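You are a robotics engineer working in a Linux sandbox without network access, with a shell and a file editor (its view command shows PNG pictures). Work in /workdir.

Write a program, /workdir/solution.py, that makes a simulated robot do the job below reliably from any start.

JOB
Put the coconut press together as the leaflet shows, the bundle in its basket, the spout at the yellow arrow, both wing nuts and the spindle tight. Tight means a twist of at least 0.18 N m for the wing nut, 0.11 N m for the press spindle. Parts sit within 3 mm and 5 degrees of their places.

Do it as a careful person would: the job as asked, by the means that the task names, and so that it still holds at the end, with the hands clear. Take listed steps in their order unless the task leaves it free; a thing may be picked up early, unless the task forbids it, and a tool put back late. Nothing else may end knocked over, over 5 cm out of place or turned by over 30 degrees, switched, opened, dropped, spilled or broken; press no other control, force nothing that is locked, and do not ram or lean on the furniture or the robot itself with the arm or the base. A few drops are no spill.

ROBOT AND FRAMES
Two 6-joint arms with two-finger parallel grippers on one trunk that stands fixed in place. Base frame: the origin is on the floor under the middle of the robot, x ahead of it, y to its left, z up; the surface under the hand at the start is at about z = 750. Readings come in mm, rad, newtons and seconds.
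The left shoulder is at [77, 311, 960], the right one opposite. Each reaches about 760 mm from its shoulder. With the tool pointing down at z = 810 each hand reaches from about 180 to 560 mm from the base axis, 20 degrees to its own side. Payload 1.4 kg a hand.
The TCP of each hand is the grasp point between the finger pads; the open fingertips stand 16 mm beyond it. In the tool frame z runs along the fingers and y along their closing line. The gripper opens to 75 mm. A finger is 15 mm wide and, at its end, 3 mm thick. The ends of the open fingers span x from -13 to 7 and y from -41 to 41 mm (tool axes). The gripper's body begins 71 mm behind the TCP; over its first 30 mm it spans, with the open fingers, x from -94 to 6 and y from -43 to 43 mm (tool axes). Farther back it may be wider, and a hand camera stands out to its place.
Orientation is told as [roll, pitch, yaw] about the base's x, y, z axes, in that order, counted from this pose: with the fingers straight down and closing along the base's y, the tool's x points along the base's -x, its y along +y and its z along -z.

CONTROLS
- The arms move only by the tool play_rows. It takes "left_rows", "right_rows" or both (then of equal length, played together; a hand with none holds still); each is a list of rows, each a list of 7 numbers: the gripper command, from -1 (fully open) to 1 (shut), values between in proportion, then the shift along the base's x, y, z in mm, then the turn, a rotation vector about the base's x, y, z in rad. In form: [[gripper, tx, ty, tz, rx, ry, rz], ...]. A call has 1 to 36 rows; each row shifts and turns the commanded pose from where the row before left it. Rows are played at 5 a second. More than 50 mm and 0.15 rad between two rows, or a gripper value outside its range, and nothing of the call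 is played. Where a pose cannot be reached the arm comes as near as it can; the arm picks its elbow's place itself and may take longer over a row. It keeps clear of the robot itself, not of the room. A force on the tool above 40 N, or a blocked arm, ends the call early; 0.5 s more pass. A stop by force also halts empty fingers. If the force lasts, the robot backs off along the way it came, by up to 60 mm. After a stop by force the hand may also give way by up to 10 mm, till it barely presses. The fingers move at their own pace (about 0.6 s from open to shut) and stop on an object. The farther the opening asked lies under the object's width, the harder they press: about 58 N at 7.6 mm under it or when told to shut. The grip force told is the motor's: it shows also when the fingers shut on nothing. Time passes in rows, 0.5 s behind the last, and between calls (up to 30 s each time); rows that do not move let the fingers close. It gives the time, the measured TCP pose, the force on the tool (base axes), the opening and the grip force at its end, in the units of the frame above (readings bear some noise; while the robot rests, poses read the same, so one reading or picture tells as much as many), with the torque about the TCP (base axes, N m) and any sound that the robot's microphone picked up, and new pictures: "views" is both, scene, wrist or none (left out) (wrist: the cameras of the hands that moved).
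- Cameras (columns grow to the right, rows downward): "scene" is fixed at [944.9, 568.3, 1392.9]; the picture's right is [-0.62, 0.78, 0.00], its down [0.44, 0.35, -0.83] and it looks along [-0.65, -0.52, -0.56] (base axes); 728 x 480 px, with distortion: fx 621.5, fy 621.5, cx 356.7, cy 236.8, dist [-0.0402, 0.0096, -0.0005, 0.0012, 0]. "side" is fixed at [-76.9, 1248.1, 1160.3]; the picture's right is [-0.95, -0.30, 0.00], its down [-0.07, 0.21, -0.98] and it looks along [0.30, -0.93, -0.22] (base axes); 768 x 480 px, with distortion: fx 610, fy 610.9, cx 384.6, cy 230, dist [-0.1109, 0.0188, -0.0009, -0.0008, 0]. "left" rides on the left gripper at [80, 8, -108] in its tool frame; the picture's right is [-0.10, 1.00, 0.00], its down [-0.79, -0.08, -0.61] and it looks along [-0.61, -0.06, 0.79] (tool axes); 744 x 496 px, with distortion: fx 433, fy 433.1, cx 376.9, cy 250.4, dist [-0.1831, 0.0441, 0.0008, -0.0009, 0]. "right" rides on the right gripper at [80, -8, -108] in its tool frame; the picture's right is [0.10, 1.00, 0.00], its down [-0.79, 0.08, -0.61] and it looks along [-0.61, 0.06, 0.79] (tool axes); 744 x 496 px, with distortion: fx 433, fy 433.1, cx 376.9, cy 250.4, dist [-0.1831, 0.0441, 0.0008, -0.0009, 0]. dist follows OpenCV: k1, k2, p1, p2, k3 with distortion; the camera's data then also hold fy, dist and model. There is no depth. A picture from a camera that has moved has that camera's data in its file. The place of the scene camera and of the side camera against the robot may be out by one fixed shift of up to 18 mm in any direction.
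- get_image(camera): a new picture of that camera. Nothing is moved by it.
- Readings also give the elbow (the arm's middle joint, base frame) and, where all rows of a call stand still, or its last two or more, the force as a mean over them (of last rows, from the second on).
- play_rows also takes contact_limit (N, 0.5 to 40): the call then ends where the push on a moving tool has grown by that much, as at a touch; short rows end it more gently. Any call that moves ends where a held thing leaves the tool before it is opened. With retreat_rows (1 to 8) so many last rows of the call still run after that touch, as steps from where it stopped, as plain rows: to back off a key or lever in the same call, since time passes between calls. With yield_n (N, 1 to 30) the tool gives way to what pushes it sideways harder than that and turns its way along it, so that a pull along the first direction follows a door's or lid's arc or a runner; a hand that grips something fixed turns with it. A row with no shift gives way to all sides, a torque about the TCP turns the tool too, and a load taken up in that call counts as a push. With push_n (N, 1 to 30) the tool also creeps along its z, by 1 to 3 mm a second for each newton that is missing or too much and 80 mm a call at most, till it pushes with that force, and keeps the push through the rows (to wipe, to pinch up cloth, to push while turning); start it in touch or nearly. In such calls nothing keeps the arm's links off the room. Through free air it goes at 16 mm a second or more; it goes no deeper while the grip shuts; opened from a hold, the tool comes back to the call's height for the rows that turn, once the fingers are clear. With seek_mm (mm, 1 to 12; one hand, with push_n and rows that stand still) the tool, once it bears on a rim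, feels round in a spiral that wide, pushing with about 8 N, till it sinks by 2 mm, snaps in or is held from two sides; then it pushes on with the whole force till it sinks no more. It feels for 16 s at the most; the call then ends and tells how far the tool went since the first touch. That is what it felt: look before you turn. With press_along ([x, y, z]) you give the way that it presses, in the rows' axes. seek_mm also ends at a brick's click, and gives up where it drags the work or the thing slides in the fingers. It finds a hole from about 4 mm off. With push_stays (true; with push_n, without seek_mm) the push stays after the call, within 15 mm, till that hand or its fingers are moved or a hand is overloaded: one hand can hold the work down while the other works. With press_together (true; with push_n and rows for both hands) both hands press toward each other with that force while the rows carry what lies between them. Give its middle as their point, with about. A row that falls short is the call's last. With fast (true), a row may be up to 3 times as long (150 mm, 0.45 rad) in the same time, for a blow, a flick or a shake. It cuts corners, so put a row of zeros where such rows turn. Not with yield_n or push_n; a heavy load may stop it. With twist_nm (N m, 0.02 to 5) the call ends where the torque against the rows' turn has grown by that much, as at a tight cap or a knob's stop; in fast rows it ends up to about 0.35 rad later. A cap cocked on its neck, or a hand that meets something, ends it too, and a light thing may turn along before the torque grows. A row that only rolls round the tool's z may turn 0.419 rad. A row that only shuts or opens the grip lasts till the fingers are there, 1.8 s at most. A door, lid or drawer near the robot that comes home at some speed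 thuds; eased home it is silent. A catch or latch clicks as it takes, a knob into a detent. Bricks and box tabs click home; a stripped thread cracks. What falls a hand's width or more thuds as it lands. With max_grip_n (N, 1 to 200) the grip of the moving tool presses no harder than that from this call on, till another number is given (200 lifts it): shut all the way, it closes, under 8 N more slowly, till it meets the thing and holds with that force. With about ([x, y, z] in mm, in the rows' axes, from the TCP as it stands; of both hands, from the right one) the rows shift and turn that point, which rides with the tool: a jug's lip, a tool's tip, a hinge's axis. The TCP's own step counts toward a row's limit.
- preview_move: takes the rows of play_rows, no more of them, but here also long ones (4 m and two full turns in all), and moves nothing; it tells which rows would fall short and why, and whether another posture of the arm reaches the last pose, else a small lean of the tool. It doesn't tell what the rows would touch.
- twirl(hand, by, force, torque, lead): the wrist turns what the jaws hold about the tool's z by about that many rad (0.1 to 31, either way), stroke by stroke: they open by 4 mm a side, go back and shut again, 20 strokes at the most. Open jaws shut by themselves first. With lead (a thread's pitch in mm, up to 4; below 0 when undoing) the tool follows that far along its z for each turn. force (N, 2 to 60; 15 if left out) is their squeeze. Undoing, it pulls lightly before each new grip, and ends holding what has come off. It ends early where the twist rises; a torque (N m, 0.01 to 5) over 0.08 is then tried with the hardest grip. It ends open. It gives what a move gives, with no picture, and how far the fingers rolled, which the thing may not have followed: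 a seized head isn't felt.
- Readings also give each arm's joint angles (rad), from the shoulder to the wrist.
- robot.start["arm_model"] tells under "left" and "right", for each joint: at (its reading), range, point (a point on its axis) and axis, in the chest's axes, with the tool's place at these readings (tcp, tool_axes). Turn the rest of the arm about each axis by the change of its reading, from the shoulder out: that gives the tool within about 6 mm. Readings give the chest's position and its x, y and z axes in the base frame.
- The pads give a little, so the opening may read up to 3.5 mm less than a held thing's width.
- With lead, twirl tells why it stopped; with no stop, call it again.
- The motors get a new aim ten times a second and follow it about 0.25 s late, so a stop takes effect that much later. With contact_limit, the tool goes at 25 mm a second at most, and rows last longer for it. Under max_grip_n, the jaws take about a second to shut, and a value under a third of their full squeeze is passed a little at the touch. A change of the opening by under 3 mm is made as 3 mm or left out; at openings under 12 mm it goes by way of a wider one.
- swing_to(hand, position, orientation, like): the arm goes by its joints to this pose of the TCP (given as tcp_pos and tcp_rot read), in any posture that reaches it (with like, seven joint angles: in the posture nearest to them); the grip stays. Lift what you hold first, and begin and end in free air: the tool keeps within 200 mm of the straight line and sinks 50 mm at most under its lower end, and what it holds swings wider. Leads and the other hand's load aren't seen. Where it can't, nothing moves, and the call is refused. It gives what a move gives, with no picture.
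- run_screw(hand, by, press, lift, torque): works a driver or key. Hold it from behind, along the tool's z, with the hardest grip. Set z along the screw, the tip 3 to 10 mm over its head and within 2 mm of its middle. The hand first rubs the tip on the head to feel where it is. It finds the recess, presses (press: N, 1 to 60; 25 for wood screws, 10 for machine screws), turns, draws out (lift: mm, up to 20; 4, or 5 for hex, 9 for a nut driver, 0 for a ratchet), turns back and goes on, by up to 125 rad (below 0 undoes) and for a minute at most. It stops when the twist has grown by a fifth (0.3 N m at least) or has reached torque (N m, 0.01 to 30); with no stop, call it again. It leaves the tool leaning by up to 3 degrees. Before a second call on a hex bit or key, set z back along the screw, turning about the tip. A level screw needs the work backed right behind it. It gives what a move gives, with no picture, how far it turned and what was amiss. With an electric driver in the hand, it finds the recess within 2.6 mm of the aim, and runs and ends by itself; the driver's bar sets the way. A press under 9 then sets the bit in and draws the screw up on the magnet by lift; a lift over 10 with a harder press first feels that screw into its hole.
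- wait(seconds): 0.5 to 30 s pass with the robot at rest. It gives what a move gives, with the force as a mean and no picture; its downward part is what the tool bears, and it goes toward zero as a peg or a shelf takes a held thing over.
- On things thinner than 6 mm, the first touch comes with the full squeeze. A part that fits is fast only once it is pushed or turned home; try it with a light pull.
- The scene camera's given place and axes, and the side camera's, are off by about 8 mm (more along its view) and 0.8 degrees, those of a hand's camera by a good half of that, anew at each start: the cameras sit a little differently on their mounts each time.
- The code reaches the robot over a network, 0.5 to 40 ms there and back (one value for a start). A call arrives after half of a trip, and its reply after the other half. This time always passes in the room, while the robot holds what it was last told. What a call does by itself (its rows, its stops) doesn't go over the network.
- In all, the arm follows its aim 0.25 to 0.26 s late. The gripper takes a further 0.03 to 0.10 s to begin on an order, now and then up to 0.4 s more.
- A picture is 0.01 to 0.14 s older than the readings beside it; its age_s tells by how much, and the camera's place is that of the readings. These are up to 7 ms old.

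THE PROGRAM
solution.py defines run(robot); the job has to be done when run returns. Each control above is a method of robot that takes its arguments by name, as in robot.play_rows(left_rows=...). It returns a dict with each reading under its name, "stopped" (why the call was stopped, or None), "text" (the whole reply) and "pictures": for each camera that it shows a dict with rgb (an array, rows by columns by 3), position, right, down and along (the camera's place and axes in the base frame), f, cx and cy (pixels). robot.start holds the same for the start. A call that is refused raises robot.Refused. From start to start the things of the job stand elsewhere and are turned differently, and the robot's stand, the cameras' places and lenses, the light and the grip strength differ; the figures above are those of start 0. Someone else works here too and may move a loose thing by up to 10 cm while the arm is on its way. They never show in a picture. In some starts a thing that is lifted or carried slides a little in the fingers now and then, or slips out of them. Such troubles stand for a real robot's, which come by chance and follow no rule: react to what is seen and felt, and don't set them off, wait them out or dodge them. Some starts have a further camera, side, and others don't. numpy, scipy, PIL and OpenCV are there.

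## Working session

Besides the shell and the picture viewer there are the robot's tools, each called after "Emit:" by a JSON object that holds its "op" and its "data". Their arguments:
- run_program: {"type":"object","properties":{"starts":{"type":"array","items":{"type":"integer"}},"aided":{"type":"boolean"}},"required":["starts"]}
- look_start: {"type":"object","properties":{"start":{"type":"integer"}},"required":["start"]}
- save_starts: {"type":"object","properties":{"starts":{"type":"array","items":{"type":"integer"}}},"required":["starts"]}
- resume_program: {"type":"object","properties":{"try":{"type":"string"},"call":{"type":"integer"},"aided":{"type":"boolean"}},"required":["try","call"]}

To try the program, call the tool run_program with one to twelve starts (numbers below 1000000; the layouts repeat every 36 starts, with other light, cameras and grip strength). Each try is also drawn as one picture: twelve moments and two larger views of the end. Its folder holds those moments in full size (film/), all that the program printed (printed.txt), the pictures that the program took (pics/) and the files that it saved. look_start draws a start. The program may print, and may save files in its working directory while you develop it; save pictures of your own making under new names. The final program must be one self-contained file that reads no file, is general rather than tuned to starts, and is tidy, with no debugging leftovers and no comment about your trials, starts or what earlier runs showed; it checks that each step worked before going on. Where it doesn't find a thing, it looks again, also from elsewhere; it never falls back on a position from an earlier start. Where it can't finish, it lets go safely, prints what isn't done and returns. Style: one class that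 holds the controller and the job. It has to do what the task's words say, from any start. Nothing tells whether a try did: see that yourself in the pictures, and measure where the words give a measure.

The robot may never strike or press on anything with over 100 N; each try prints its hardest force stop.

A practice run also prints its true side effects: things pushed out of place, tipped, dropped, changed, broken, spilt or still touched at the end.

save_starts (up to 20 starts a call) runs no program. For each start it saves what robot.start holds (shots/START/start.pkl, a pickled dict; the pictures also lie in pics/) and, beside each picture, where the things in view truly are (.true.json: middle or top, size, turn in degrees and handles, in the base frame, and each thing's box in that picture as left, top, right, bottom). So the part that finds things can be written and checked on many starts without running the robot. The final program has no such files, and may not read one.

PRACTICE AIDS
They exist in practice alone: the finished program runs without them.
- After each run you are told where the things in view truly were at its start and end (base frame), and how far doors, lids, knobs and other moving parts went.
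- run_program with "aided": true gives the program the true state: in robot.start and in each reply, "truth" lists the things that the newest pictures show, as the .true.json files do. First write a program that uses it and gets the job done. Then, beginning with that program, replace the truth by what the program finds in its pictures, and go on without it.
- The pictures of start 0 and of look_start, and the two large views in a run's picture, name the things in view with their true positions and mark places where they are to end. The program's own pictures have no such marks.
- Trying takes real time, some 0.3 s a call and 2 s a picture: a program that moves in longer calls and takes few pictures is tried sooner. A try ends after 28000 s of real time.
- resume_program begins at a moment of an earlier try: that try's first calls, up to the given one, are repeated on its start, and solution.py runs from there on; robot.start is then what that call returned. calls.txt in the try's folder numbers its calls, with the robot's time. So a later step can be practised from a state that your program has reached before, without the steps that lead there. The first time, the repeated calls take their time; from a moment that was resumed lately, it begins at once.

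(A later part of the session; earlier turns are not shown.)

```bash
cd /workdir; cat src/h_look.py src/f_belief.py
```

```text
    # ------------------------------------------------------------ looking

    def picture(self, arm):
        view = prepare(self.robot.get_image(camera=arm.name)['pictures'][arm.name], arm)
        if not arm.mounted and arm.load is None:
            self.find_mount(view)
        return view

    def find_mount(self, view):
        """Finds how a camera sits on its hand from the outlines of the fingers."""
        camera = view.arm.camera
        mount, rates = camera.T, np.eye(len(self.spread))[camera.slot]
        for reach in (None, None, 4):
            gone = step_between(camera.T, mount)
            fit = match_edges(view, finger_edges(view, mount, view.arm.opening), np.diag(sigmas(5.5, .006) ** 2),
                              -gone, reach)
            mount = nudged(mount, fit.step)
        if fit.match > .65:
            self.learn(rates, fit.information / 3, (fit.vector + fit.information @ gone) / 3,
                       np.diag(sigmas(.15, .001) ** 2))
            view.arm.mounted = True

    def blinds(self, arm, but=()):
        """All that may hide something from a hand's camera."""
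        return self.bodies(but) + self.arm_bodies(self.other(arm)) + hand_bodies(self.place(arm), arm.opening)

    def track(self, view, thing, new=False):
        """Corrects the belief by a thing's edges. Tells whether it is there, or None if the picture cannot show it."""
        camera, T, body = self.place(view.arm.camera), self.place(thing), thing.shape
        rates = self.rates_against(thing, view.arm.camera)
        sight = (T - camera)[:3, 3]
        noise = body.rough ** 2 * block_diag(np.eye(3) + np.outer(sight, sight) * 2 / body.radius ** 2,
                                             np.eye(3) * 2 / body.radius ** 2)
        spread = rates @ self.spread @ rates.T + noise
        scope = FIRST_SCOPE if new else spread + np.diag(sigmas(1.2, .5 / body.radius) ** 2)
        fit = fit_shape(view, camera, T, body, scope, self.blinds(view.arm, [thing])) if norm(sight) < 650 else None
        if fit is None or (fit.margin < 0 and fit.shown < .6):
            return None
        if fit.margin < 0:
            thing.credit -= .35 * fit.shown * (thing.parent is None)
            return False
        step = step_between(T, fit.T)
        if step @ np.linalg.solve(np.eye(6) + fit.information @ spread, fit.information @ step) > 30:
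            if thing.done or (fit.shown < 1 and not new):
                return None
            self.doubt(thing, norm(step[:3]), norm(step[3:]))
        self.learn(rates, fit.information, fit.vector, noise)
        thing.credit = min(1., thing.credit + 2 * fit.shown * fit.margin)
        thing.last = carry(self.place(thing), body.middle)
        return True

    def find_heading(self, view, thing):
        """Turns a thing about its axis to where the picture shows its telltale, if that is not where it was."""
        camera, T, body = self.place(view.arm.camera), self.place(thing), thing.shape
        scope, blinds = np.diag(sigmas(2, .02) ** 2), self.blinds(view.arm, [thing])
        scope[3:, 3:] += np.outer(T[:3, 2], T[:3, 2]) * .1 ** 2
        best, heading = .45, 0.
        for angle in circle(24)[:24 // body.ways]:
            fit = fit_shape(view, camera, T @ about_z(angle), body, scope, blinds)
            merit = fit.telltale + .25 * (angle == 0) if fit and fit.match > body.match else 0
            if merit > best:
                best, heading = merit, yaw_of(inverse(T) @ fit.T)
            if angle == 0 and merit > .6:
                break
        if abs(heading) > .03:
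            thing.T = thing.T @ about_z(heading)
            self.doubt(thing, 0, min(abs(heading), .15) * np.abs(thing.T[:3, 2]))

    def look(self, arm, things, turned=None):
        """Takes a picture with a hand's camera and tells for each of the things whether it is where it should be."""
        view = self.picture(arm)
        if turned and turned.shape.ways:
            self.find_heading(view, turned)
        return [self.track(view, thing) for thing in things]

    def look_at(self, arm, thing, **options):
        """Like look, for one thing that may have shifted a little; its neighbours tell where the camera is."""
        self.doubt(thing, 3, .05)
        neighbours = [other for other in self.known([thing]) if other.parent is not thing]
        return self.look(arm, neighbours + [thing], **options)[-1]

    def viewpoint(self, arm, points, away, but=(), bonus=lambda rays: -rays[:, 2], shun=()):
        """A posture from which the hand's camera sees the points from about that far, or None."""
        points, mount = np.reshape(points, (-1, 3)), arm.camera.T
        axes = Rotation.random(9000, self.dice).as_matrix()
        rays = axes @ mount[:3, :3] @ unit(np.array([0, -.27, 1]))
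        ranges = away * self.dice.uniform(.9, 1.5, len(axes)) ** 2
        eyes = points.mean(0) - ranges[:, None] * rays
        q = self.posture_for(arm, pose(eyes - axes @ mount[:3, 3], axes))
        merit = bonus(rays) - np.abs(np.log(ranges / away)) - .12 * norm(q - arm.q, axis=1) - .2 * axes[:, 2, 2]
        fit = np.flatnonzero((leeway(q) > .1) & (np.abs(q[:, 4] - np.pi / 2) < .9) & (rays[:, 2] < 0))
        fit = fit[np.argsort(-merit[fit])][:400]
        bodies = self.obstacles(arm) + list(shun)
        fit = fit[self.room(arm, q[fit], bodies) > 25] if len(fit) else fit
        for point in points:
            toward = eyes[fit] - point
            merit[fit] -= 2 / len(points) * (cast(self.obstacles(arm, but), point, unit(toward))[0] < ranges[fit])
        return q[fit[np.argmax(merit[fit])]] if len(fit) else None

    def nearer_arm(self, point):
        """The empty hand that is nearer to a point."""
        return min(self.arms, key=lambda arm: (arm.load is not None, norm(point - shoulder(arm.side))))

    def scan(self, arm):
        """Takes a picture and searches it for the things that are not known."""
        view = self.picture(arm)
        for thing in self.known():
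            self.track(view, thing)
        camera = self.place(arm.camera)
        blinds = self.blinds(arm, [thing for thing in self.known() if thing.shape.level == TABLE])
        maps, sightings = chart(view, camera, blinds), []
        shot = Record(arm=arm, picture=view.picture, reply=self.reply, camera=camera)
        for body in {id(thing.shape): thing.shape for thing in self.things.values() if thing.credit <= 0}.values():
            for T, merit in search(view, camera, maps, body, self.dice):
                fit = merit > .4 and fit_shape(view, camera, T, body, FIRST_SCOPE, blinds)
                if fit and fit.margin > 0 and (fit.telltale > .22 or not body.marked):
                    merit += fit.margin * min(fit.shown, .8 * fit.edges.weight.sum() / body.radius)
                    merit -= .1 * has_fallen(body, T) + .05 * max(fit.surprise - 2, 0)
                    sightings.append(Record(shot=shot, shape=body, T=T, middle=carry(T, body.middle), merit=merit))
        return sightings

    def recall(self, shot):
        """Goes back to the readings of an earlier picture, and gives that picture."""
        self.read(shot.reply)
        return prepare(shot.picture, shot.arm)

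    def is_vacant(self, thing, T):
        """Whether the thing could be at this pose: within the arms' range, and not inside something else."""
        body, middle = thing.shape, carry(T, thing.shape.middle)
        others = [(self.place(other), other.shape) for other in self.known([thing]) if other.parent is not thing
                  and other.parent not in self.arms and (other.shape.level == TABLE) == (body.level == TABLE)]
        return (min(norm((middle - shoulder(side))[:2]) for side in (1, -1)) < 700
                and clearance([(B, b) for B, b in self.bounds if b is SURROUNDINGS], middle[None]) > 0
                and clearance(others, carry(T, body.skin)) > -6
                and all(norm((carry(B, b.middle) - middle)[:2]) > .7 * (b.half[1] + body.half[1]) for B, b in others))

    def identify(self, sightings, things, least):
        """Takes for each unknown thing the best sighting that the other pictures bear out."""
        now, shots = self.reply, {id(sighting.shot): sighting.shot for sighting in sightings}

        def support(one):
            return one.merit + .2 * max([0] + [other.merit for other in sightings if other.shape is one.shape
                                               and other.shot is not one.shot and norm(other.middle - one.middle) < 20])

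        for thing in things:
            for one in sorted((one for one in sightings if one.shape is thing.shape), key=support, reverse=True):
                if thing.credit > 0 or support(one) < least:
                    break
                view, last = self.recall(one.shot), thing.last
                change = self.place(view.arm.camera) @ inverse(one.shot.camera)
                T = nudged(one.T, FLAT * step_between(one.T, change @ one.T))
                if self.is_vacant(thing, T):
                    self.assume(thing, T, sigmas([40, 40, 4], [.12, .12, .3]) * thing.shape.freedom + sigmas(.1, .001))
                    thing.credit = .5 if self.track(view, thing, new=True) else 0.
                    for shot in shots.values():
                        if thing.credit > 0 and shot is not one.shot:
                            self.track(self.recall(shot), thing)
                    thing.last = thing.last if thing.credit > 0 else last
                one.merit = -1
        self.read(now)

    def find(self, thing):
        """Searches for a thing that is not known: where it was last, round about, and all over the bench."""
        sightings = []
        for count in range(24):
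            if thing.credit > 0:
                return
            spot = self.dice.uniform([260, -500, TABLE], [560, 500, TABLE])
            if thing.last is not None and (count < 6 or count % 3 == 0):
                spot[:2] = thing.last[:2] + self.dice.normal(size=2) * min(25 * count, 120)
            arm = self.nearer_arm(spot)
            if self.go_and_see(arm, spot + 20 * Z, 300):
                sightings += self.scan(arm)
                self.identify(sightings, self.things.values(), max(.5, .8 - .05 * count))
        if thing.credit <= 0:
            raise RuntimeError(f'the {thing.name} is nowhere to be seen')

    def survey(self):
        """Looks over the whole bench from above with both hands, and finds all that is on it."""
        sightings = []
        for arm in self.arms:
            self.park(arm)
        for arm in self.arms:
            for q in (PARKED, *SURVEY):
                self.travel(arm, q)
                sightings += self.scan(arm)
            self.park(arm)
        boards = [thing for thing in self.things.values() if thing.shape is TRAY]
        self.identify(sightings, [self.base] + boards, .6)
        for board in boards:
            self.find(board)
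        right, left = sorted((self.place(board)[:3, 3] for board in boards), key=lambda point: point[1])
        self.bounds = [(pose((left + right) / 2, turn(turn_onto(Y, unit(left - right)) * Z)), SURROUNDINGS)]
        self.identify(sightings, self.things.values(), .58)
        for thing in self.things.values():
            if thing.credit < 1 and thing.shape is not SOCKET:
                self.inspect(thing)
        self.bounds += [(self.place(thing), PEG) for thing in self.known() if thing.shape is TUBE]

    def go_and_see(self, arm, point, away, but=()):
        """Brings an empty hand's camera to where it sees a point; tells whether there is such a place."""
        self.park(self.other(arm))
        q = self.viewpoint(arm, point, away, but)
        if q is not None:
            arm.grip = 75.
            self.travel(arm, q)
        return q is not None

    def inspect(self, thing):
        """Takes a close look at a thing; one that is not where it was is searched for."""
        for _ in range(6):
            self.find(thing)
            middle = carry(self.place(thing), thing.shape.middle)
            arm = self.nearer_arm(middle)
            self.go_and_see(arm, middle, 170 + thing.shape.radius, [thing])
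            there = self.look_at(arm, thing, turned=thing)
            if there:
                return
            if there is not None:
                self.lose(thing)
        raise RuntimeError(f'the {thing.name} cannot be made out')


# ---------------------------------------------------------------- the job

def sigmas(shift, rotation):
    return np.r_[np.broadcast_to(shift, 3), np.broadcast_to(rotation, 3)]


# An arm's faults: offsets of its joints, their sag per N m, a fixed shift of the tool, and slack that comes and goes.
USUAL_FAULTS = np.array([[0, 0, -20, 0, 0, 0], [0, .8, 4, 5, 4, 0], [0] * 6, [0] * 6]) / 1000
FAULT_SPREAD = np.array([[.006, .008, .025, .05, .04, .04], [0, .0006, .002, .003, .003, 0], sigmas(15, .002),
                         sigmas(.7, .003)])
FIRST_SCOPE = np.diag(sigmas([4, 4, 8], .09) ** 2)
PARKED = np.array([-.45, 0., 1.55, 1.4, np.pi / 2, 0.])
SURVEY = between([[-.3, .05, 1.55, 1.42, 1.55, 1.3], [-.15, .05, 1.55, 1.42, 1.05, 1.5], [.3, .15, 1.5, 1.4, .92, 1.8]],
                 np.linspace(0, 2, 5))
APPROACH, LIFT, STROKE_LIFT, RELEASE, SCREWING_REACH = 42., 36., 14., 61., 575.


class PressJob:
    """Puts the press together.

    One Kalman filter holds the poses of all things, the mounts of the hand cameras and the faults of the arms;
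    every picture corrects it. A step that has to be begun again raises InterruptedError, and one that cannot be
    done raises RuntimeError."""

    def __init__(self, robot):
        self.robot, self.dice = robot, np.random.default_rng(1)
        self.spread, self.frames = np.zeros((0, 0)), []
        self.arms = self.left, self.right = self.add_arm('left', 1), self.add_arm('right', -1)
        self.things = {name: self.add_frame(name, np.eye(4), np.zeros(6), None, shape=body, credit=0., last=None,
                                            done=False) for name, body in THINGS.items()}
        self.base, self.bounds = self.things['base'], [(np.eye(4), UNSURVEYED)]
        self.read(robot.start)
        for arm in self.arms:
            self.learn(self.rates(arm)[:3], np.eye(3) / 30, (arm.told - self.place(arm))[:3, 3] / 30)

    # ------------------------------------------------------------ what the robot believes

    def add_unknowns(self, deviations):
        self.spread = block_diag(self.spread, np.diag(np.ravel(deviations) ** 2))
        return slice(len(self.spread) - np.size(deviations), len(self.spread))

    def add_frame(self, name, T, deviations, parent, **more):
        self.frames.append(Record(name=name, T=T, parent=parent, slot=self.add_unknowns(deviations), **more))
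        return self.frames[-1]

    def add_arm(self, name, side):
        tool = told_tool(self.robot.start, name)
        arm = Record(name=name, side=side, q=posture(side, tool), aim=posture(side, tool), grip=75., load=None,
                     faults=USUAL_FAULTS.copy(), slot=self.add_unknowns(FAULT_SPREAD), mounted=False)
        mount = inverse(tool) @ told_pose(self.robot.start['pictures'][name])
        arm.camera = self.add_frame(name + ' camera', mount, sigmas(5.5, .006), arm)
        return arm

    def read(self, reply):
        """Takes in the readings of a reply; the farther an arm has moved, the less is known of its slack."""
        for arm in self.arms:
            arm.told, arm.opening = told_tool(reply, arm.name), reply[arm.name + '_grip_width']
            arm.q, before = posture(arm.side, arm.told), arm.q
            arm.motions, arm.weight = arm_statics(arm.side, arm.q)
            kept, slack = np.exp(-norm(arm.q - before)), slice(arm.slot.stop - 6, arm.slot.stop)
            arm.faults[3] *= kept
            self.spread[slack] *= kept
            self.spread[:, slack] *= kept
            self.spread[slack, slack] += np.diag(FAULT_SPREAD[3] ** 2) * (1 - kept ** 2)
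        self.reply = reply

    def place(self, frame):
        """The pose of a thing, a camera or an arm's tool in the robot's base frame."""
        if frame is None:
            return np.eye(4)
        if frame in self.arms:
            return self.tool_at(frame, frame.q, frame.weight)
        return self.place(frame.parent) @ frame.T

    def tool_at(self, arm, q, weight):
        offsets, sag, shift, slack = arm.faults
        T = tool_pose(arm.side, q + offsets + sag * weight)
        return pose(T[..., :3, 3] + (shift + slack)[:3], turn((shift + slack)[3:]) @ T[..., :3, :3])

    def posture_for(self, arm, T):
        """The joint readings at which the tool truly has these poses."""
        offsets, sag, shift, slack = arm.faults
        q = posture(arm.side, pose(T[..., :3, 3] - (shift + slack)[:3], turn(-(shift + slack)[3:]) @ T[..., :3, :3]))
        q, near = q - offsets, leeway(q) > -.15
        q[near] -= sag * arm_statics(arm.side, q[near])[1]
        return q

    def rates(self, frame):
        """How a frame's pose changes with each unknown."""
        rates = np.zeros((6, len(self.spread)))
        if frame in self.arms:
            rates[:, frame.slot] = np.hstack([frame.motions.T, frame.motions.T * frame.weight, np.eye(6), np.eye(6)])
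        elif frame is not None:
            axes = self.place(frame.parent)[:3, :3]
            rates = lever(axes @ frame.T[:3, 3]) @ self.rates(frame.parent)
            rates[:, frame.slot] = block_diag(axes, axes)
        return rates

    def rates_against(self, frame, other):
        return self.rates(frame) - lever((self.place(frame) - self.place(other))[:3, 3]) @ self.rates(other)

    def learn(self, rates, information, vector, noise=0.):
        """The filter's update by a measurement that is given in information form."""
        shared = self.spread @ rates.T
        gain = shared @ inverse(np.eye(len(rates)) + information @ (rates @ shared + noise))
        change = gain @ vector
        self.spread -= gain @ information @ shared.T
        self.spread = (self.spread + self.spread.T) / 2
        for frame in self.frames:
            frame.T = nudged(frame.T, change[frame.slot])
        for arm in self.arms:
            arm.faults += change[arm.slot].reshape(4, 6)

    def doubt(self, thing, shift, rotation):
        """Allows for a move of about this size that was not seen."""
        self.spread[thing.slot, thing.slot] += np.diag(sigmas(shift, rotation) ** 2 * thing.shape.freedom)

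    def attach(self, thing, parent):
        """From now on the thing rides on this frame: an arm, the base or, with None, the table."""
        back = inverse(self.place(parent))
        change = np.eye(len(self.spread))
        change[thing.slot] = block_diag(back[:3, :3], back[:3, :3]) @ self.rates_against(thing, parent)
        self.spread = change @ self.spread @ change.T
        thing.T, thing.parent = back @ self.place(thing), parent
        for arm in self.arms:
            arm.load = thing if arm is parent else None if arm.load is thing else arm.load

    def assume(self, thing, T, deviations, parent=None):
        """Forgets what was known of a thing and starts anew from this pose."""
        self.attach(thing, parent)
        self.spread[thing.slot], self.spread[:, thing.slot] = 0, 0
        self.spread[thing.slot, thing.slot] = np.diag(deviations ** 2)
        thing.T, thing.credit = T, max(thing.credit, .2)

    def lose(self, thing):
        self.attach(thing, None)
        thing.credit, thing.last = 0., carry(self.place(thing), thing.shape.middle)

    def known(self, but=()):
        return [thing for thing in self.things.values() if thing.credit > 0 and thing not in but]

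    def bodies(self, but=()):
        return [(np.eye(4), TRUNK)] + [(self.place(thing), thing.shape) for thing in self.known(but)]

    def arm_bodies(self, arm):
        links, tool = link_poses(arm.side, arm.q), self.place(arm)
        return [(links[i], body) for i, body in LINK_SHAPES.items()] + hand_bodies(tool, arm.opening) + [(tool, CAMERA)]

    def other(self, arm):
        return self.left if arm is self.right else self.right
```

```bash
cd /workdir; cat src/j_fit.py src/k_screw.py src/l_job.py
```

```text
    # ------------------------------------------------------------ fitting parts

    def press_parts(self):
        return [self.base] + [thing for thing in self.known() if thing.parent is self.base]

    def watch(self, arm, points, sweep):
        """Brings the other hand's camera to where it sees these points from the side, clear of these tool poses."""
        watcher, own = self.other(arm), unit(points.mean(0) - self.place(arm.camera)[:3, 3])
        shun = [(T, HAND_SPACE) for T in sweep]
        q = self.viewpoint(watcher, points, 190 + .5 * norm(np.ptp(points, axis=0)), self.press_parts() + [arm.load],
                           lambda rays: -1.5 * (rays @ own) ** 2 - 2 * (rays[:, 2] + .45) ** 2, shun)
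        if q is not None:
            watcher.grip = 75.
            self.travel(watcher, q)

    def look_twice(self, arm, shift, rotation):
        """Looks with both cameras at the press and at the load, which may have slid by about so much."""
        self.doubt(arm.load, shift, rotation)
        self.doubt(self.base, .3, .003)
        seen = [self.look(viewer, self.press_parts() + [arm.load], arm.load) for viewer in (arm, self.other(arm))]
        if seen[0][0] is False and not seen[1][0] and self.base.credit < .6:
            raise InterruptedError
        if not (seen[0][-1] or seen[1][-1]):
            self.check_load(arm)

    def hover(self, arm, seat, height, within):
        """Holds the load this high over its seat, as both cameras see it; tells whether the grip allows that."""
        for _ in range(5):
            self.look_twice(arm, .4, .01)
            if not self.can_seat(arm, seat):
                return False
            target = raised(self.place(self.base) @ seat, height) @ inverse(arm.load.T)
            miss = self.miss(arm, target)
            if miss > 4:
                self.glide(arm, target, .3)
            self.arrive(arm, target, -Z, within, 6)
            if miss < 2.5:
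                break
        return True

    def can_seat(self, arm, seat):
        return arm.load is not None and self.held_merits(arm, (self.place(self.base) @ seat)[None], LIFT)[0] > 0

    def offset(self, thing, seat):
        """How far the thing is from a seat on the base: sideways, and upward."""
        T = inverse(self.place(self.base) @ seat) @ self.place(thing)
        return norm(T[:2, 3]), T[2, 3]

    def lower(self, arm, by, pace):
        """Goes straight on down with the same lead of the aim."""
        self.drive(arm, self.line(arm, raised(self.place(arm), -by)), pace, arm.aim - arm.q)

    def shake(self, arm, seat, height):
        """Eases off a load that has caught at this height over its seat, and jiggles it about the right line."""
        shifts = self.dice.normal(size=(8, 3)) * np.linspace([4, 4, 0], 0, 8) + np.outer(height + np.linspace(3, -4, 8), Z)
        tools = pose(shifts) @ self.place(self.base) @ seat @ inverse(arm.load.T)
        self.drive(arm, np.clip(self.posture_for(arm, tools), LOWEST, HIGHEST), .15)

    def sink(self, arm, seat, top):
        """Lowers the load from this height; it goes on pressing only if the load has gone in."""
        self.lower(arm, min(top + 4, 16), .1)
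        before = np.inf
        for _ in range(6 if top > 20 else 2):
            height = self.offset(arm.load, seat)[1]
            if not 1.3 < height < max(top - 7, 4):
                return
            if height > max(4, .5 * before):
                self.shake(arm, seat, height)
            self.lower(arm, self.offset(arm.load, seat)[1] + 4, .3 if height > 30 else .2)
            before = height

    def set_in(self, arm, seat, step):
        """Lines the load up and lowers it; lets go if it has gone home, and else lifts it again."""
        thing = arm.load
        if all(self.hover(arm, seat, height, step.within) for height in step.hovers):
            self.sink(arm, seat, step.hovers[-1])
            self.look_twice(arm, 1.5, .03)
        aside, height = self.offset(thing, seat)
        if max(aside, height) < step.slack:
            self.let_go(arm, self.base)
            for viewer in self.arms:
                self.look(viewer, self.press_parts(), thing)
        else:
            self.glide(arm, raised(self.place(arm), step.hovers[0] + 10 - height))

    def sits(self, step):
        """Whether a step's part is believed to be in its place."""
        thing = self.things[step.name]
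        T = inverse(self.place(self.base) @ step.seats[0]) @ self.place(thing)
        return (thing.parent is self.base and max(norm(T[:2, 3]), T[2, 3]) < step.slack + .8 and lean_of(T) < step.lean
                and (thing.shape.ways != 1 or abs(yaw_of(T)) < .06))

    def fit(self, step):
        """Puts a step's part in its place."""
        thing, rise = self.things[step.name], step.hovers[0] + 14
        arm, seat = self.fetch(thing, step.seats, rise)
        goal = self.place(self.base) @ seat
        if self.bring(arm, raised(goal, rise)):
            self.watch(arm, carry(raised(goal, rise - 18), guides_of(thing.shape)),
                       raised(goal, np.linspace(0, rise, 3)) @ inverse(thing.T))
            for _ in range(4):
                if self.can_seat(arm, seat):
                    self.set_in(arm, seat, step)

    # ------------------------------------------------------------ screwing

    def upright(self, thing):
        T = self.place(thing)
        return pose(T[:3, 3]) @ about_z(yaw_of(T))

    def plan_stroke(self, arm, thing, T, loose=True):
        """The grip from which the arm can turn a part at this pose farthest, and how far.

        A grip across the tips of the wings is shunned unless the part is sure to be loose."""
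        grips = thing.shape.twists
        merit = self.merits(arm, thing, T @ about_z(np.arange(30) * -.13), grips, STROKE_LIFT, back=0, grace=3.3)
        merit = np.minimum.accumulate(merit * (merit > .27)) ** .2
        best = np.argmax(merit.sum(0) * grips.worth * np.where(loose | (grips.width < 40), 1, .2))
        return subset(grips, best), .13 * max(np.count_nonzero(merit[:, best]) - 1, 0)

    def arc(self, arm, thing, tool, start, end):
        """The postures in which the tool goes round the part's axis, from one angle to another."""
        axis = self.upright(thing)
        angles = np.linspace(start, end, int(abs(end - start) / .06) + 2)
        q = self.posture_for(arm, axis @ about_z(angles) @ inverse(axis) @ tool)
        return np.clip(q[leeway(q) >= min(.02, leeway(q).max())], LOWEST, HIGHEST)

    def turned_since(self, arm, T):
        """The angle by which the tool has gone clockwise since it had this pose."""
        return 2 - wrapped(yaw_of(self.place(arm) @ inverse(T)) + 2)

    def regrip(self, arm, thing, grip):
        """Takes the open hand back round the part and shuts it there; tells whether it has the part as planned."""
        now, planned = self.place(arm), self.upright(thing)
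        above, arm.grip = raised(planned @ grip.tool, STROKE_LIFT), grip.opening
        if norm((now - above)[:3, 3]) > 40:
            if self.travel(arm, self.posture_for(arm, above)):
                return False
        else:
            back = self.arc(arm, thing, above, -self.turned_since(arm, above), 0)
            self.drive(arm, np.vstack([self.line(arm, raised(now, above[2, 3] - now[2, 3])), back]), .16, spin=2.5)
        self.doubt(thing, [.1, .1, .4], [.005, .005, .1])
        self.doubt(self.base, .3, .003)
        seen = self.look(arm, [self.base, self.things['beam'], thing], thing)[-1]
        thing.credit -= 0 if seen else .3
        if min(thing.credit, self.base.credit) <= 0:
            raise InterruptedError
        if not seen or abs(yaw_of(inverse(planned) @ self.upright(thing))) > .2:
            return False
        self.glide(arm, self.upright(thing) @ grip.tool, .3, spin=1)
        self.set_grip(arm, 0, max_grip_n=200)
        return -4 < arm.opening - grip.width < 3

    def torque_on(self, arm, thing):
        """The twist (N m) with which the part resists the hand."""
        force, torque = (np.array(self.reply[arm.name + name]) for name in ('_ft_force', '_wrist_torque'))
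        return torque[2] + np.cross((self.place(arm) - self.place(thing))[:3, 3], force)[2] / 1000

    def tighten(self, arm, thing, angle, torque):
        """Turns on in small steps, by this angle at most; tells whether the part came to resist with this torque."""
        felt, tight = [0.], False
        for q in self.arc(arm, thing, self.place(arm), 0, -angle)[1:]:
            if tight or (len(felt) > 5 and max(felt) < .12) or self.play(arm, np.tile(q, (2, 1))):
                break
            felt.append(self.torque_on(arm, thing))
            tight = max(np.mean(felt[-2:]), .75 * felt[-1]) > torque
        self.play(arm, np.linspace(arm.aim, arm.q, 3)[1:])
        return tight

    def stroke(self, arm, thing, angle, loose, torque):
        """Turns the part in the fingers clockwise, slowly when it is nearly down; tells whether it got tight."""
        start = self.place(arm)
        cut = self.drive(arm, self.arc(arm, thing, raised(start, -1.5), 0, -angle), spin=2.2 if loose else .9,
                         twist_nm=.25 if loose else .14)
        tight = ('torque' in str(cut) or self.torque_on(arm, thing) > .22) and self.tighten(
            arm, thing, np.clip(angle - self.turned_since(arm, start) + .1, .2, 1.), torque)
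        turned = self.turned_since(arm, start)
        thing.T = raised(thing.T, -turned / (2 * np.pi) * thing.shape.pitch) @ about_z(-turned)
        return tight

    def screw(self, step):
        """Runs a part down its thread stroke by stroke; tells whether it got tight where it should."""
        thing = self.things[step.name]
        arm = max(self.arms, key=lambda arm: sum(self.plan_stroke(arm, thing, T)[1]
                                                 for T in self.upright(thing) @ about_z(circle(8)[:4])))
        self.park(self.other(arm))
        for _ in range(70):
            loose = thing.T[2, 3] > step.tight + 1.2 + .6 * thing.shape.pitch
            grip, angle = self.plan_stroke(arm, thing, self.upright(thing), loose)
            if angle == 0:
                return False
            tight = self.regrip(arm, thing, grip) and self.stroke(arm, thing, angle, loose, step.torque)
            self.set_grip(arm, grip.opening)
            if tight and thing.T[2, 3] < step.tight + 2 * thing.shape.pitch:
                self.draw_back(arm, grip.opening)
                return True
        return False

    # ------------------------------------------------------------ the steps in their order

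    def better_place_for_base(self):
        """Where to slide the base, along the line of its rods, if one is too far off to have a nut turned on it."""
        poses = self.place(self.base) @ pose(np.outer(sorted(np.arange(-130, 131, 5), key=abs), X))
        rods = carry(poses, RODS[:, :3, 3])
        reach = np.min([norm((rods - shoulder(arm.side))[..., :2], axis=-1) for arm in self.arms], 0).max(1)
        free = clearance(self.bodies(self.press_parts()), carry(poses, BASE.skin))
        goal = poses[np.argmin(np.maximum(reach, SCREWING_REACH) + 1000 * (free < min(4, free[0])))]
        return goal if reach[0] > SCREWING_REACH + 15 and norm((goal - poses[0])[:3, 3]) > 28 else None

    def pull_base_near(self):
        self.find(self.base)
        goal = self.better_place_for_base()
        if goal is None or any(arm.load for arm in self.arms):
            return
        plan = self.plan_grip(self.base, goal[None], 0, 0, 0)
        if self.take(plan.arm, self.base, plan.grip):
            for _ in range(2):
                left = (goal - self.place(self.base))[:3, 3] * [1, 1, 0]
                if norm(left) > 6:
                    self.glide(plan.arm, pose(left + 10 * unit(left) + 22 * Z) @ self.place(plan.arm), .25)
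            self.let_go(plan.arm)
            T = self.place(self.base)
            self.assume(self.base, pose([*T[:2, 3], TABLE]) @ about_z(yaw_of(T)), sigmas([6, 6, .1], [.001, .001, .1]))
            self.inspect(self.base)

    def look_in_seat(self, step):
        """Looks at a part that is on the press, or that was lost over its seat and may have fallen into it."""
        thing = self.things[step.name]
        middle = carry(self.place(self.base) @ step.seats[0], thing.shape.middle)
        if thing.parent is None and thing.last is not None and norm((thing.last - middle)[:2]) < 20:
            if thing.credit <= 0:
                self.assume(thing, step.seats[0], sigmas(3, .05), self.base)
            self.attach(thing, self.base)
        if thing.parent is self.base:
            thing.credit = 1.
            self.inspect(thing)

    def do_step(self, step):
        thing = self.things[step.name]
        for _ in range(7):
            with suppress(InterruptedError, self.robot.Refused):
                self.pull_base_near()
                self.look_in_seat(step)
                if not self.sits(step):
                    self.fit(step)
                if self.sits(step) and (not step.torque or self.screw(step)):
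                    return
        raise RuntimeError(f'the {thing.name} does not ' + ('get tight' if self.sits(step) else 'go into its place'))

    def stand_clear(self):
        for arm in self.arms:
            with suppress(InterruptedError):
                if arm.load:
                    self.put_down(arm)
            self.park(arm)

    def run(self):
        try:
            self.survey()
            for step in STEPS:
                self.do_step(step)
                self.things[step.name].done = True
            self.inspect(self.base)
        except (RuntimeError, self.robot.Refused) as trouble:
            print(f'Stopped because {trouble}.')
        undone = [step.name for step in STEPS if not (self.things[step.name].done and self.sits(step))]
        print('Not done: ' + ', '.join(undone) + '.' if undone else 'The press is together and tight.')
        self.stand_clear()


def run(robot):
    PressJob(robot).run()
```

```bash
cd /workdir; cat src/b_edges.py src/e_search.py
```

```text
# ---------------------------------------------------------------- matching edges in pictures

def ramp(value, low, high):
    return np.clip((value - low) / (high - low), 0, 1)


def paint_share(paint, rgb):
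    """How much (0 to 1) the colours look like a paint."""
    r, g, b = np.moveaxis(np.log(rgb + 8), -1, 0)
    if paint == 'green':
        return ramp(g - r, .03, .22)
    if paint == 'brass':
        return ramp(g - b - 1.3 * np.abs(r - g), .15, .42)
    if paint == 'red':
        return ramp(r - g - 1.2 * np.abs(g - b), .12, .45)
    if paint == 'black':
        return ramp(-np.maximum(r, g), -5., -4.55) * ramp(-np.abs(r - g), -.36, -.22)
    if paint == 'pale':
        return ramp(-np.abs(r - g), -.175, -.1) * ramp(g, 4.2, 4.7)
    return np.ones(r.shape)


def prepare(picture, arm):
    """A picture of a hand's camera with its lens and its colour gradients."""
    rgb = cv2.GaussianBlur(np.asarray(picture['rgb'], np.float32), (0, 0), .7)
    return Record(picture=picture, arm=arm, rgb=rgb, lens=lens_of(picture), size=np.array(rgb.shape[1::-1]),
                  dx=cv2.Sobel(rgb, -1, 1, 0, scale=1 / 8), dy=cv2.Sobel(rgb, -1, 0, 1, scale=1 / 8))


def in_picture(view, pixels, margin=3):
    return ((pixels > margin) & (pixels < view.size - 1 - margin)).all(-1)


def project_edges(view, camera, T, points, tangents):
    """Pixels and normals of edge points, and how far they move along these per step of their pose T."""
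    world = carry(T, points)
    local = carry(inverse(camera), world)
    pixels = to_pixels(view.lens, local)
    rates = (to_pixels(view.lens, local[:, None] + .05 * camera[:3, :3]) - pixels[:, None]) / .05
    heading = np.einsum('ni,nij->nj', tangents @ T[:3, :3].T, rates)
    normals = unit(heading[:, ::-1] * [1, -1])
    pull = np.einsum('nij,nj->ni', rates, normals)
    return Record(world=world, tangents=tangents, pixels=pixels, normals=normals, length=norm(heading, axis=1),
                  rates=np.hstack([pull, np.cross(world - T[:3, 3], pull)]))


def subset(record, chosen):
    return Record(**{name: value[chosen] for name, value in vars(record).items()})


def edge_candidates(view, edges, reach):
    """For each edge point, the offsets along its normal at which the picture has a fitting edge, and their worth."""
    steps = np.arange(-reach - 2, reach + 3)
    spots = edges.pixels[:, None] + steps[:, None] * edges.normals[:, None]
    aside = 1.5 * edges.normals[:, None, ::-1] * [1, -1]
    dx, dy = ((sample(d, spots) + sample(d, spots + aside) + sample(d, spots - aside)) / 3 for d in (view.dx, view.dy))
    nx, ny = edges.normals.T[:, :, None, None]
    rgb = sample(view.rgb, spots)
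    rise = dx * nx + dy * ny
    size, skew = (norm(d - .55 * d.mean(-1, keepdims=True), axis=-1) for d in (rise, dx * ny - dy * nx))
    clean = np.maximum(size - skew, 0)
    worth = clean ** 2 / (clean ** 2 + (1.2 + rgb.mean(-1) / 70) ** 2)
    for paint in set(edges.paint) - {'steel'}:
        rows = edges.paint == paint
        if paint in ('shade', 'black'):
            worth[rows] *= np.where(rise[rows].sum(-1) > 0, 1, .1)
        if paint != 'shade':
            share = paint_share(paint, rgb[rows])
            inside = np.maximum(np.roll(share, 2, 1), np.roll(share, 3, 1))
            outside = np.minimum(np.roll(share, -2, 1), np.roll(share, -3, 1))
            worth[rows] *= (.15 + .85 * inside) * (1 - (.3 if paint == 'black' else .7) * outside)
    left, middle, right = size[:, 1:-3], size[:, 2:-2], size[:, 3:-1]
    worth = worth[:, 2:-2] * ((middle > left) & (middle >= right))
    worth *= np.minimum(1, 1.6 * middle / (cv2.dilate(size, np.ones((1, 9)))[:, 2:-2] + 1e-6))
    offsets = steps[2:-2] + np.clip((right - left) / np.maximum(4 * middle - 2 * left - 2 * right, 1e-6), -.5, .5)
    best = np.argsort(-worth, axis=1)[:, :3 + reach // 6]
    return np.take_along_axis(offsets, best, 1), np.take_along_axis(worth, best, 1)


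DICE = np.random.default_rng(0).normal(size=(1200, 7)) * (np.arange(1200) > 0)[:, None]


def match_edges(view, edges, spread, mean=np.zeros(6), reach=None):
    """The step of a pose (a priori mean, with covariance spread) that lays its edges on those of the picture.

    A seventh unknown lets outlines look a little fatter or thinner than they are."""
    values, vectors = np.linalg.eigh(spread)
    root = vectors * np.sqrt(np.maximum(values, 1e-12))
    rates = np.hstack([edges.rates @ root, .2 * edges.outline[:, None]])
    shift = edges.rates @ mean
    blur = np.percentile(norm(rates, axis=1), 80)
    start = np.r_[np.linalg.solve(root, -mean), 0]
    wide = reach is None
    offsets, worth = edge_candidates(view, edges, int(np.clip(3 * blur + 3, 4, 60)) if wide else reach)
    offsets = offsets - shift[:, None]
    weight = edges.weight * min(1, 60 / edges.weight.sum())

    def nearest(guesses, width):
        miss = offsets - (guesses @ rates.T)[..., None]
        vote = worth * np.exp(-.5 * np.minimum((miss / width) ** 2, 50))
        pick = vote.argmax(-1)[..., None]
        return np.take_along_axis(miss, pick, -1)[..., 0], np.take_along_axis(vote, pick, -1)[..., 0]

    def refine(guesses, first_width):
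        for width in np.r_[first_width, np.geomspace(first_width, .8, 8)]:
            miss, vote = nearest(guesses, width)
            pull = vote * weight * edges.trust / (.55 * width) ** 2
            normal = np.swapaxes(pull[..., None] * rates, 1, 2) @ rates + np.eye(7)
            guesses = guesses + np.linalg.solve(normal, ((pull * miss) @ rates - guesses)[..., None])[..., 0]
        best = np.argmax(nearest(guesses, 1.2)[1] @ weight - .12 * (guesses ** 2).sum(1))
        return guesses[best], normal[best]

    guess, scatter = start, 1.2 * np.eye(7)
    for _ in range(2 if wide and blur > .8 else 0):
        width = max(1.5, .2 * np.percentile(norm(rates @ scatter, axis=1), 80))
        throws = guess + DICE @ scatter.T
        grid = np.arange(-64, 65)
        table = (worth[..., None] * np.exp(-.5 * np.minimum(((offsets[..., None] - grid) / width) ** 2, 50))).max(1)
        cells = np.clip(np.round(throws @ rates.T), -64, 64).astype(int) + 64
        merit = table[np.arange(len(table)), cells] @ weight - .12 * (throws ** 2).sum(1)
        guess, normal = refine(np.vstack([guess, throws[np.argsort(-merit)[:14]]]), width)
        scatter = np.linalg.cholesky(np.linalg.inv(.5 * np.eye(7) + normal / 200))
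    guess = refine(guess[None], 1.5)[0]
    miss, vote = (a[0] for a in nearest(guess[None], 1.))
    step = mean + root @ guess[:6]
    full = np.hstack([edges.rates, rates[:, 6:]])
    pull = vote * weight * edges.trust / .45 ** 2
    normal = full.T @ (pull[:, None] * full)
    vector = full.T @ (pull * (miss + full @ np.r_[step, guess[6]]))
    fat = normal[:6, 6] / (normal[6, 6] + 1)
    return Record(step=step, match=vote @ weight / weight.sum(), votes=vote, misses=miss,
                  surprise=norm(guess), information=normal[:6, :6] - np.outer(fat, normal[6, :6]),
                  vector=vector[:6] - fat * vector[6])


def visible_edges(view, camera, T, body, others=(), most=400):
    """The edge points of a body that the camera should see; the normals of outline points point outward."""
    eye = camera[:3, 3]
    scale = norm(carry(T, body.middle) - eye) / view.lens[0]
    pieces = [contour(solid, carry(inverse(T), eye), max(3.5 * scale, 1.2)) for solid in body.solids]
    points, tangents = (np.concatenate(part) for part in zip(*pieces))
    edges = project_edges(view, camera, T, points, tangents)
    counts = [len(piece[0]) for piece in pieces]
    for name in ('paint', 'rounding', 'telltale'):
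        setattr(edges, name, np.repeat([getattr(solid, name, False) for solid in body.solids], counts))
    share = np.cumsum(np.minimum(edges.length * scale, 1))
    edges = subset(edges, in_picture(view, edges.pixels) & (np.diff(np.floor(share), prepend=-1) > 0))
    away = norm(edges.world - eye, axis=1)
    aside = edges.rates[:, :3] / np.maximum(norm(edges.rates[:, :3], axis=1, keepdims=True) ** 2, 1e-9)
    rays = unit(np.vstack([edges.world + k * aside for k in (0, 1, -1)]) - eye)
    ranges, paints = (a.reshape(3, -1) for a in cast([(T, body), *others], eye, rays))
    behind = ranges - away
    edges.outline = (behind[1:].max(0) > 4 + 6 * scale) * 1.
    side = np.where(behind[1] >= behind[2], 1., -1.)
    own = paints == edges.paint
    side = np.where((edges.outline == 0) & (own[1] != own[2]), np.where(own[2], 1., -1.), side)
    shaded = np.zeros(paints.shape, bool)
    if 'green' in edges.paint:
        above = carry(inverse(T), eye + np.minimum(ranges, 1e4).reshape(-1, 1) * rays + .1 * Z)
        clear = np.min([distance(solid, above) for solid in body.solids if solid.paint == 'green'], 0)
        shaded = (paints == 'green') & (clear.reshape(3, -1) < .05)
        side = np.where((edges.outline == 0) & own[1] & own[2] & (shaded[1] != shaded[2]), 2. * shaded[2] - 1, side)
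    edges.normals, edges.rates = edges.normals * side[:, None], edges.rates * side[:, None]
    inset = edges.outline * edges.rounding * (np.abs(unit(aside) @ T[:3, :3]).sum(1) - 1)
    edges.pixels = edges.pixels - (inset * norm(edges.rates[:, :3], axis=1))[:, None] * edges.normals
    distinct = np.where(side > 0, paints[1], paints[2]) != edges.paint
    wall = np.where(side > 0, shaded[2], shaded[1]) & (edges.paint == 'green')
    glare = (edges.paint == 'brass') & (rays[:len(away), 2] < -.93)
    edges.paint = np.where(wall, 'shade', np.where(distinct & ~glare, edges.paint, 'steel'))
    edges.trust = np.where(wall, .15, np.where(edges.outline > 0, 1., .4))
    edges.weight = np.where(distinct, 1., np.where(edges.outline > 0, .7, getattr(body, 'creases', .5)))
    seen = np.flatnonzero((behind[0] > -.6) & (behind[1:].min(0) > -4 - 6 * scale) & (edges.weight > 0))
    return subset(edges, seen[np.unique(np.linspace(0, len(seen) - 1, min(most, len(seen))).astype(int))])


def fit_shape(view, camera, T, body, spread, others=()):
    """The pose near T at which a body's edges lie on those of the picture; None if too little of it is in view."""
    found, reach, fit = T, None, None
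    for _ in range(4):
        edges = visible_edges(view, camera, found, body, others)
        if len(edges.weight) < 25:
            return None
        fit = match_edges(view, edges, spread, step_between(found, T), reach)
        fit.vector = fit.vector + fit.information @ step_between(T, found)
        fit.T, fit.edges = nudged(found, fit.step), edges
        moved = np.abs(edges.rates @ fit.step).max()
        if moved < 1.5:
            break
        found, reach = fit.T, None if moved > 8 else 4
    fit.telltale = fit.votes[edges.telltale].sum() / (edges.telltale.sum() + 3)
    fit.shown = min(1., edges.weight.sum() / 50)
    fit.margin = fit.match - body.match - .25 * (1 - fit.shown)
    return fit


# ---------------------------------------------------------------- searching a picture for a thing

PAINTS = np.array(['black', 'brass', 'green', 'pale', 'red', 'shade', 'steel'])
SIGHTS = unit(thinned(unit(np.mgrid[-9:9:18j, -9:9:18j, -9:9:18j].reshape(3, -1).T), .27))


def poise(body, T):
    """The cosine of the angle by which a body is tipped from the way it usually rests."""
    return T[..., 2, :3] @ body.rests[0, 2, :3]


def has_fallen(body, T):
    return poise(body, T) < .7


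def sketches_of(body, view):
    """The edge points of a body as seen from each of the SIGHTS."""
    if body.sketches is None:
        found = []
        for sight in SIGHTS:
            camera = pose(body.middle + 420 * sight, turn(turn_onto(Z, -sight)))
            edges = visible_edges(view, camera, np.eye(4), body)
            shares = np.cumsum(edges.weight / edges.weight.sum() + .25 * edges.telltale / (edges.telltale.sum() + 3))
            edges = subset(edges, np.searchsorted(shares, (np.arange(56) + .5) / 56 * shares[-1]))
            found.append((edges.world, edges.tangents, np.searchsorted(PAINTS, edges.paint)))
        body.sketches = Record(**dict(zip(('points', 'tangents', 'paint'), map(np.array, zip(*found)))))
    return body.sketches


def chart(view, camera, blinds):
    """Maps of a picture: the distance to an edge of each of 8 directions, the borders of each paint, what is free."""
    dx, dy = (d - .55 * d.mean(-1, keepdims=True) for d in (view.dx, view.dy))
    doubled = cv2.GaussianBlur(np.stack([(dx * dx - dy * dy).sum(-1), 2 * (dx * dy).sum(-1)], -1), (0, 0), .7) @ [1, 1j]
    slope = 100 * np.sqrt(doubled) / (1.2 + view.rgb.mean(-1) / 70)
    edges = cv2.Canny(slope.real.astype(np.int16), slope.imag.astype(np.int16), 70, 140, L2gradient=True) > 0
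    gaps = [cv2.distanceTransform(np.uint8(~(edges & (np.abs(wrapped(np.angle(doubled) - angle)) < .65))),
                                  cv2.DIST_L2, 3) for angle in circle(8)]
    around = np.ones((7, 7))
    borders = [cv2.dilate(cv2.dilate(share, around) * (1 - .8 * cv2.erode(share, around) * (share.min() < 1)), around)
               for share in (np.float32(paint_share(paint, view.rgb)) for paint in PAINTS)]
    grid = np.stack(np.meshgrid(*(np.arange(1.5, size, 4) for size in view.size)), -1)
    eye, rays = camera[:3, 3], to_rays(view.lens, grid.reshape(-1, 2)) @ camera[:3, :3].T
    ranges = (TABLE - eye[2]) / np.minimum(rays[:, 2], -.01)
    free = (cast(blinds, eye, rays)[0] > ranges) & (ranges < 700)
    free = cv2.resize(np.uint8(free.reshape(grid.shape[:2])), tuple(view.size), interpolation=cv2.INTER_NEAREST)
    free = cv2.erode(free, around, borderValue=0) > 0
    return Record(gaps=np.array(gaps), borders=np.array(borders), free=free, spots=np.argwhere(edges & free))


def search(view, camera, maps, body, dice, count=12000):
    """The likeliest poses of a body at rest on the bench: throws that put one of its edge points on an edge of
    the picture, of which the best are improved by trial."""
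    sketches, eye = sketches_of(body, view), camera[:3, 3]

    def sketch(T, toward_eye):
        return subset(sketches, (np.einsum('nij,ni->nj', T[:, :3, :3], toward_eye) @ SIGHTS.T).argmax(1))

    def merit(T, width):
        edges, seen = sketch(T, eye - carry(T, [body.middle])[:, 0]), inverse(camera) @ T
        points, tangents = carry(seen, edges.points), edges.tangents @ np.swapaxes(seen[:, :3, :3], 1, 2)
        x, y = np.moveaxis(np.clip(to_pixels(view.lens, points) + .5, 0, view.size - 1).astype(int), -1, 0)
        heading = tangents * points[..., 2:] - points * tangents[..., 2:]
        way = np.round(np.arctan2(heading[..., 1], heading[..., 0]) * 8 / np.pi).astype(int)
        along, across = (1 / (1 + (maps.gaps[(way + k) % 8, y, x] / width) ** 2) for k in (4, 0))
        votes = (along - .35 * across) * (.1 + maps.borders[edges.paint, y, x])
        return np.where(maps.free[y, x], votes, .2).mean(1) - .08 * has_fallen(body, T)

    def throws(paint, count):
        odds = maps.borders[paint][tuple(maps.spots.T)].astype(float) ** 3 + 1e-9
        rays = to_rays(view.lens, dice.choice(maps.spots, count, p=odds / odds.sum())[:, ::-1]) @ camera[:3, :3].T
        rests = body.rests[dice.integers(len(body.rests), size=count) * dice.integers(2, size=count)]
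        T = about_z(dice.uniform(0, 2 * np.pi, count)) @ rests
        edges = sketch(T, -rays)
        chosen = ((edges.paint == paint) + dice.random(edges.paint.shape)).argmax(1)
        points = carry(T, edges.points[np.arange(count), chosen, None])[:, 0]
        ranges = (body.level + points[:, 2] - eye[2]) / rays[:, 2]
        return pose(eye + ranges[:, None] * rays - points) @ T

    def best(T, width, spacing, most):
        merits = np.concatenate([merit(some, width) for some in np.array_split(T, len(T) // 1500 + 1)])
        order = np.argsort(-merits)
        marks = np.hstack([carry(T[order], [body.middle])[:, 0] / spacing, 1.2 * T[order, 2, :3]])
        return T[order[np.sort(np.unique(np.round(marks), axis=0, return_index=True)[1])[:most]]]

    if len(maps.spots) == 0:
        return []
    paints, least = np.unique(sketches.paint), 1.2 + body.radius / 70
    T = best(np.vstack([throws(paint, count // len(paints)) for paint in paints]), 2.5 * least, 12, 30)
    for size in (3, 2, 1.3, .8):
        shifts = dice.normal(size=(60, len(T), 3)) * size * least * (np.arange(60) > 0)[:, None, None]
        yaws = shifts[..., 2] * 1.5 / body.radius
        yaws[36:], shifts[36:] = yaws[36:] / 3 + circle(24)[:, None], shifts[36:] / 3
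        pivots = np.where(T[:, 2, 2:3] > .9, T[:, :3, 3], carry(T, [body.middle])[:, 0])
        trials = pose(pivots + shifts * [1, 1, 0]) @ about_z(yaws) @ pose(-pivots) @ T
        merits = merit(trials.reshape(-1, 4, 4), least * max(1, .6 * size)).reshape(60, -1)
        T = trials[merits.argmax(0), np.arange(len(T))]
    T = best(T, least, 20, 6)
    return zip(T, merit(T, least))
```

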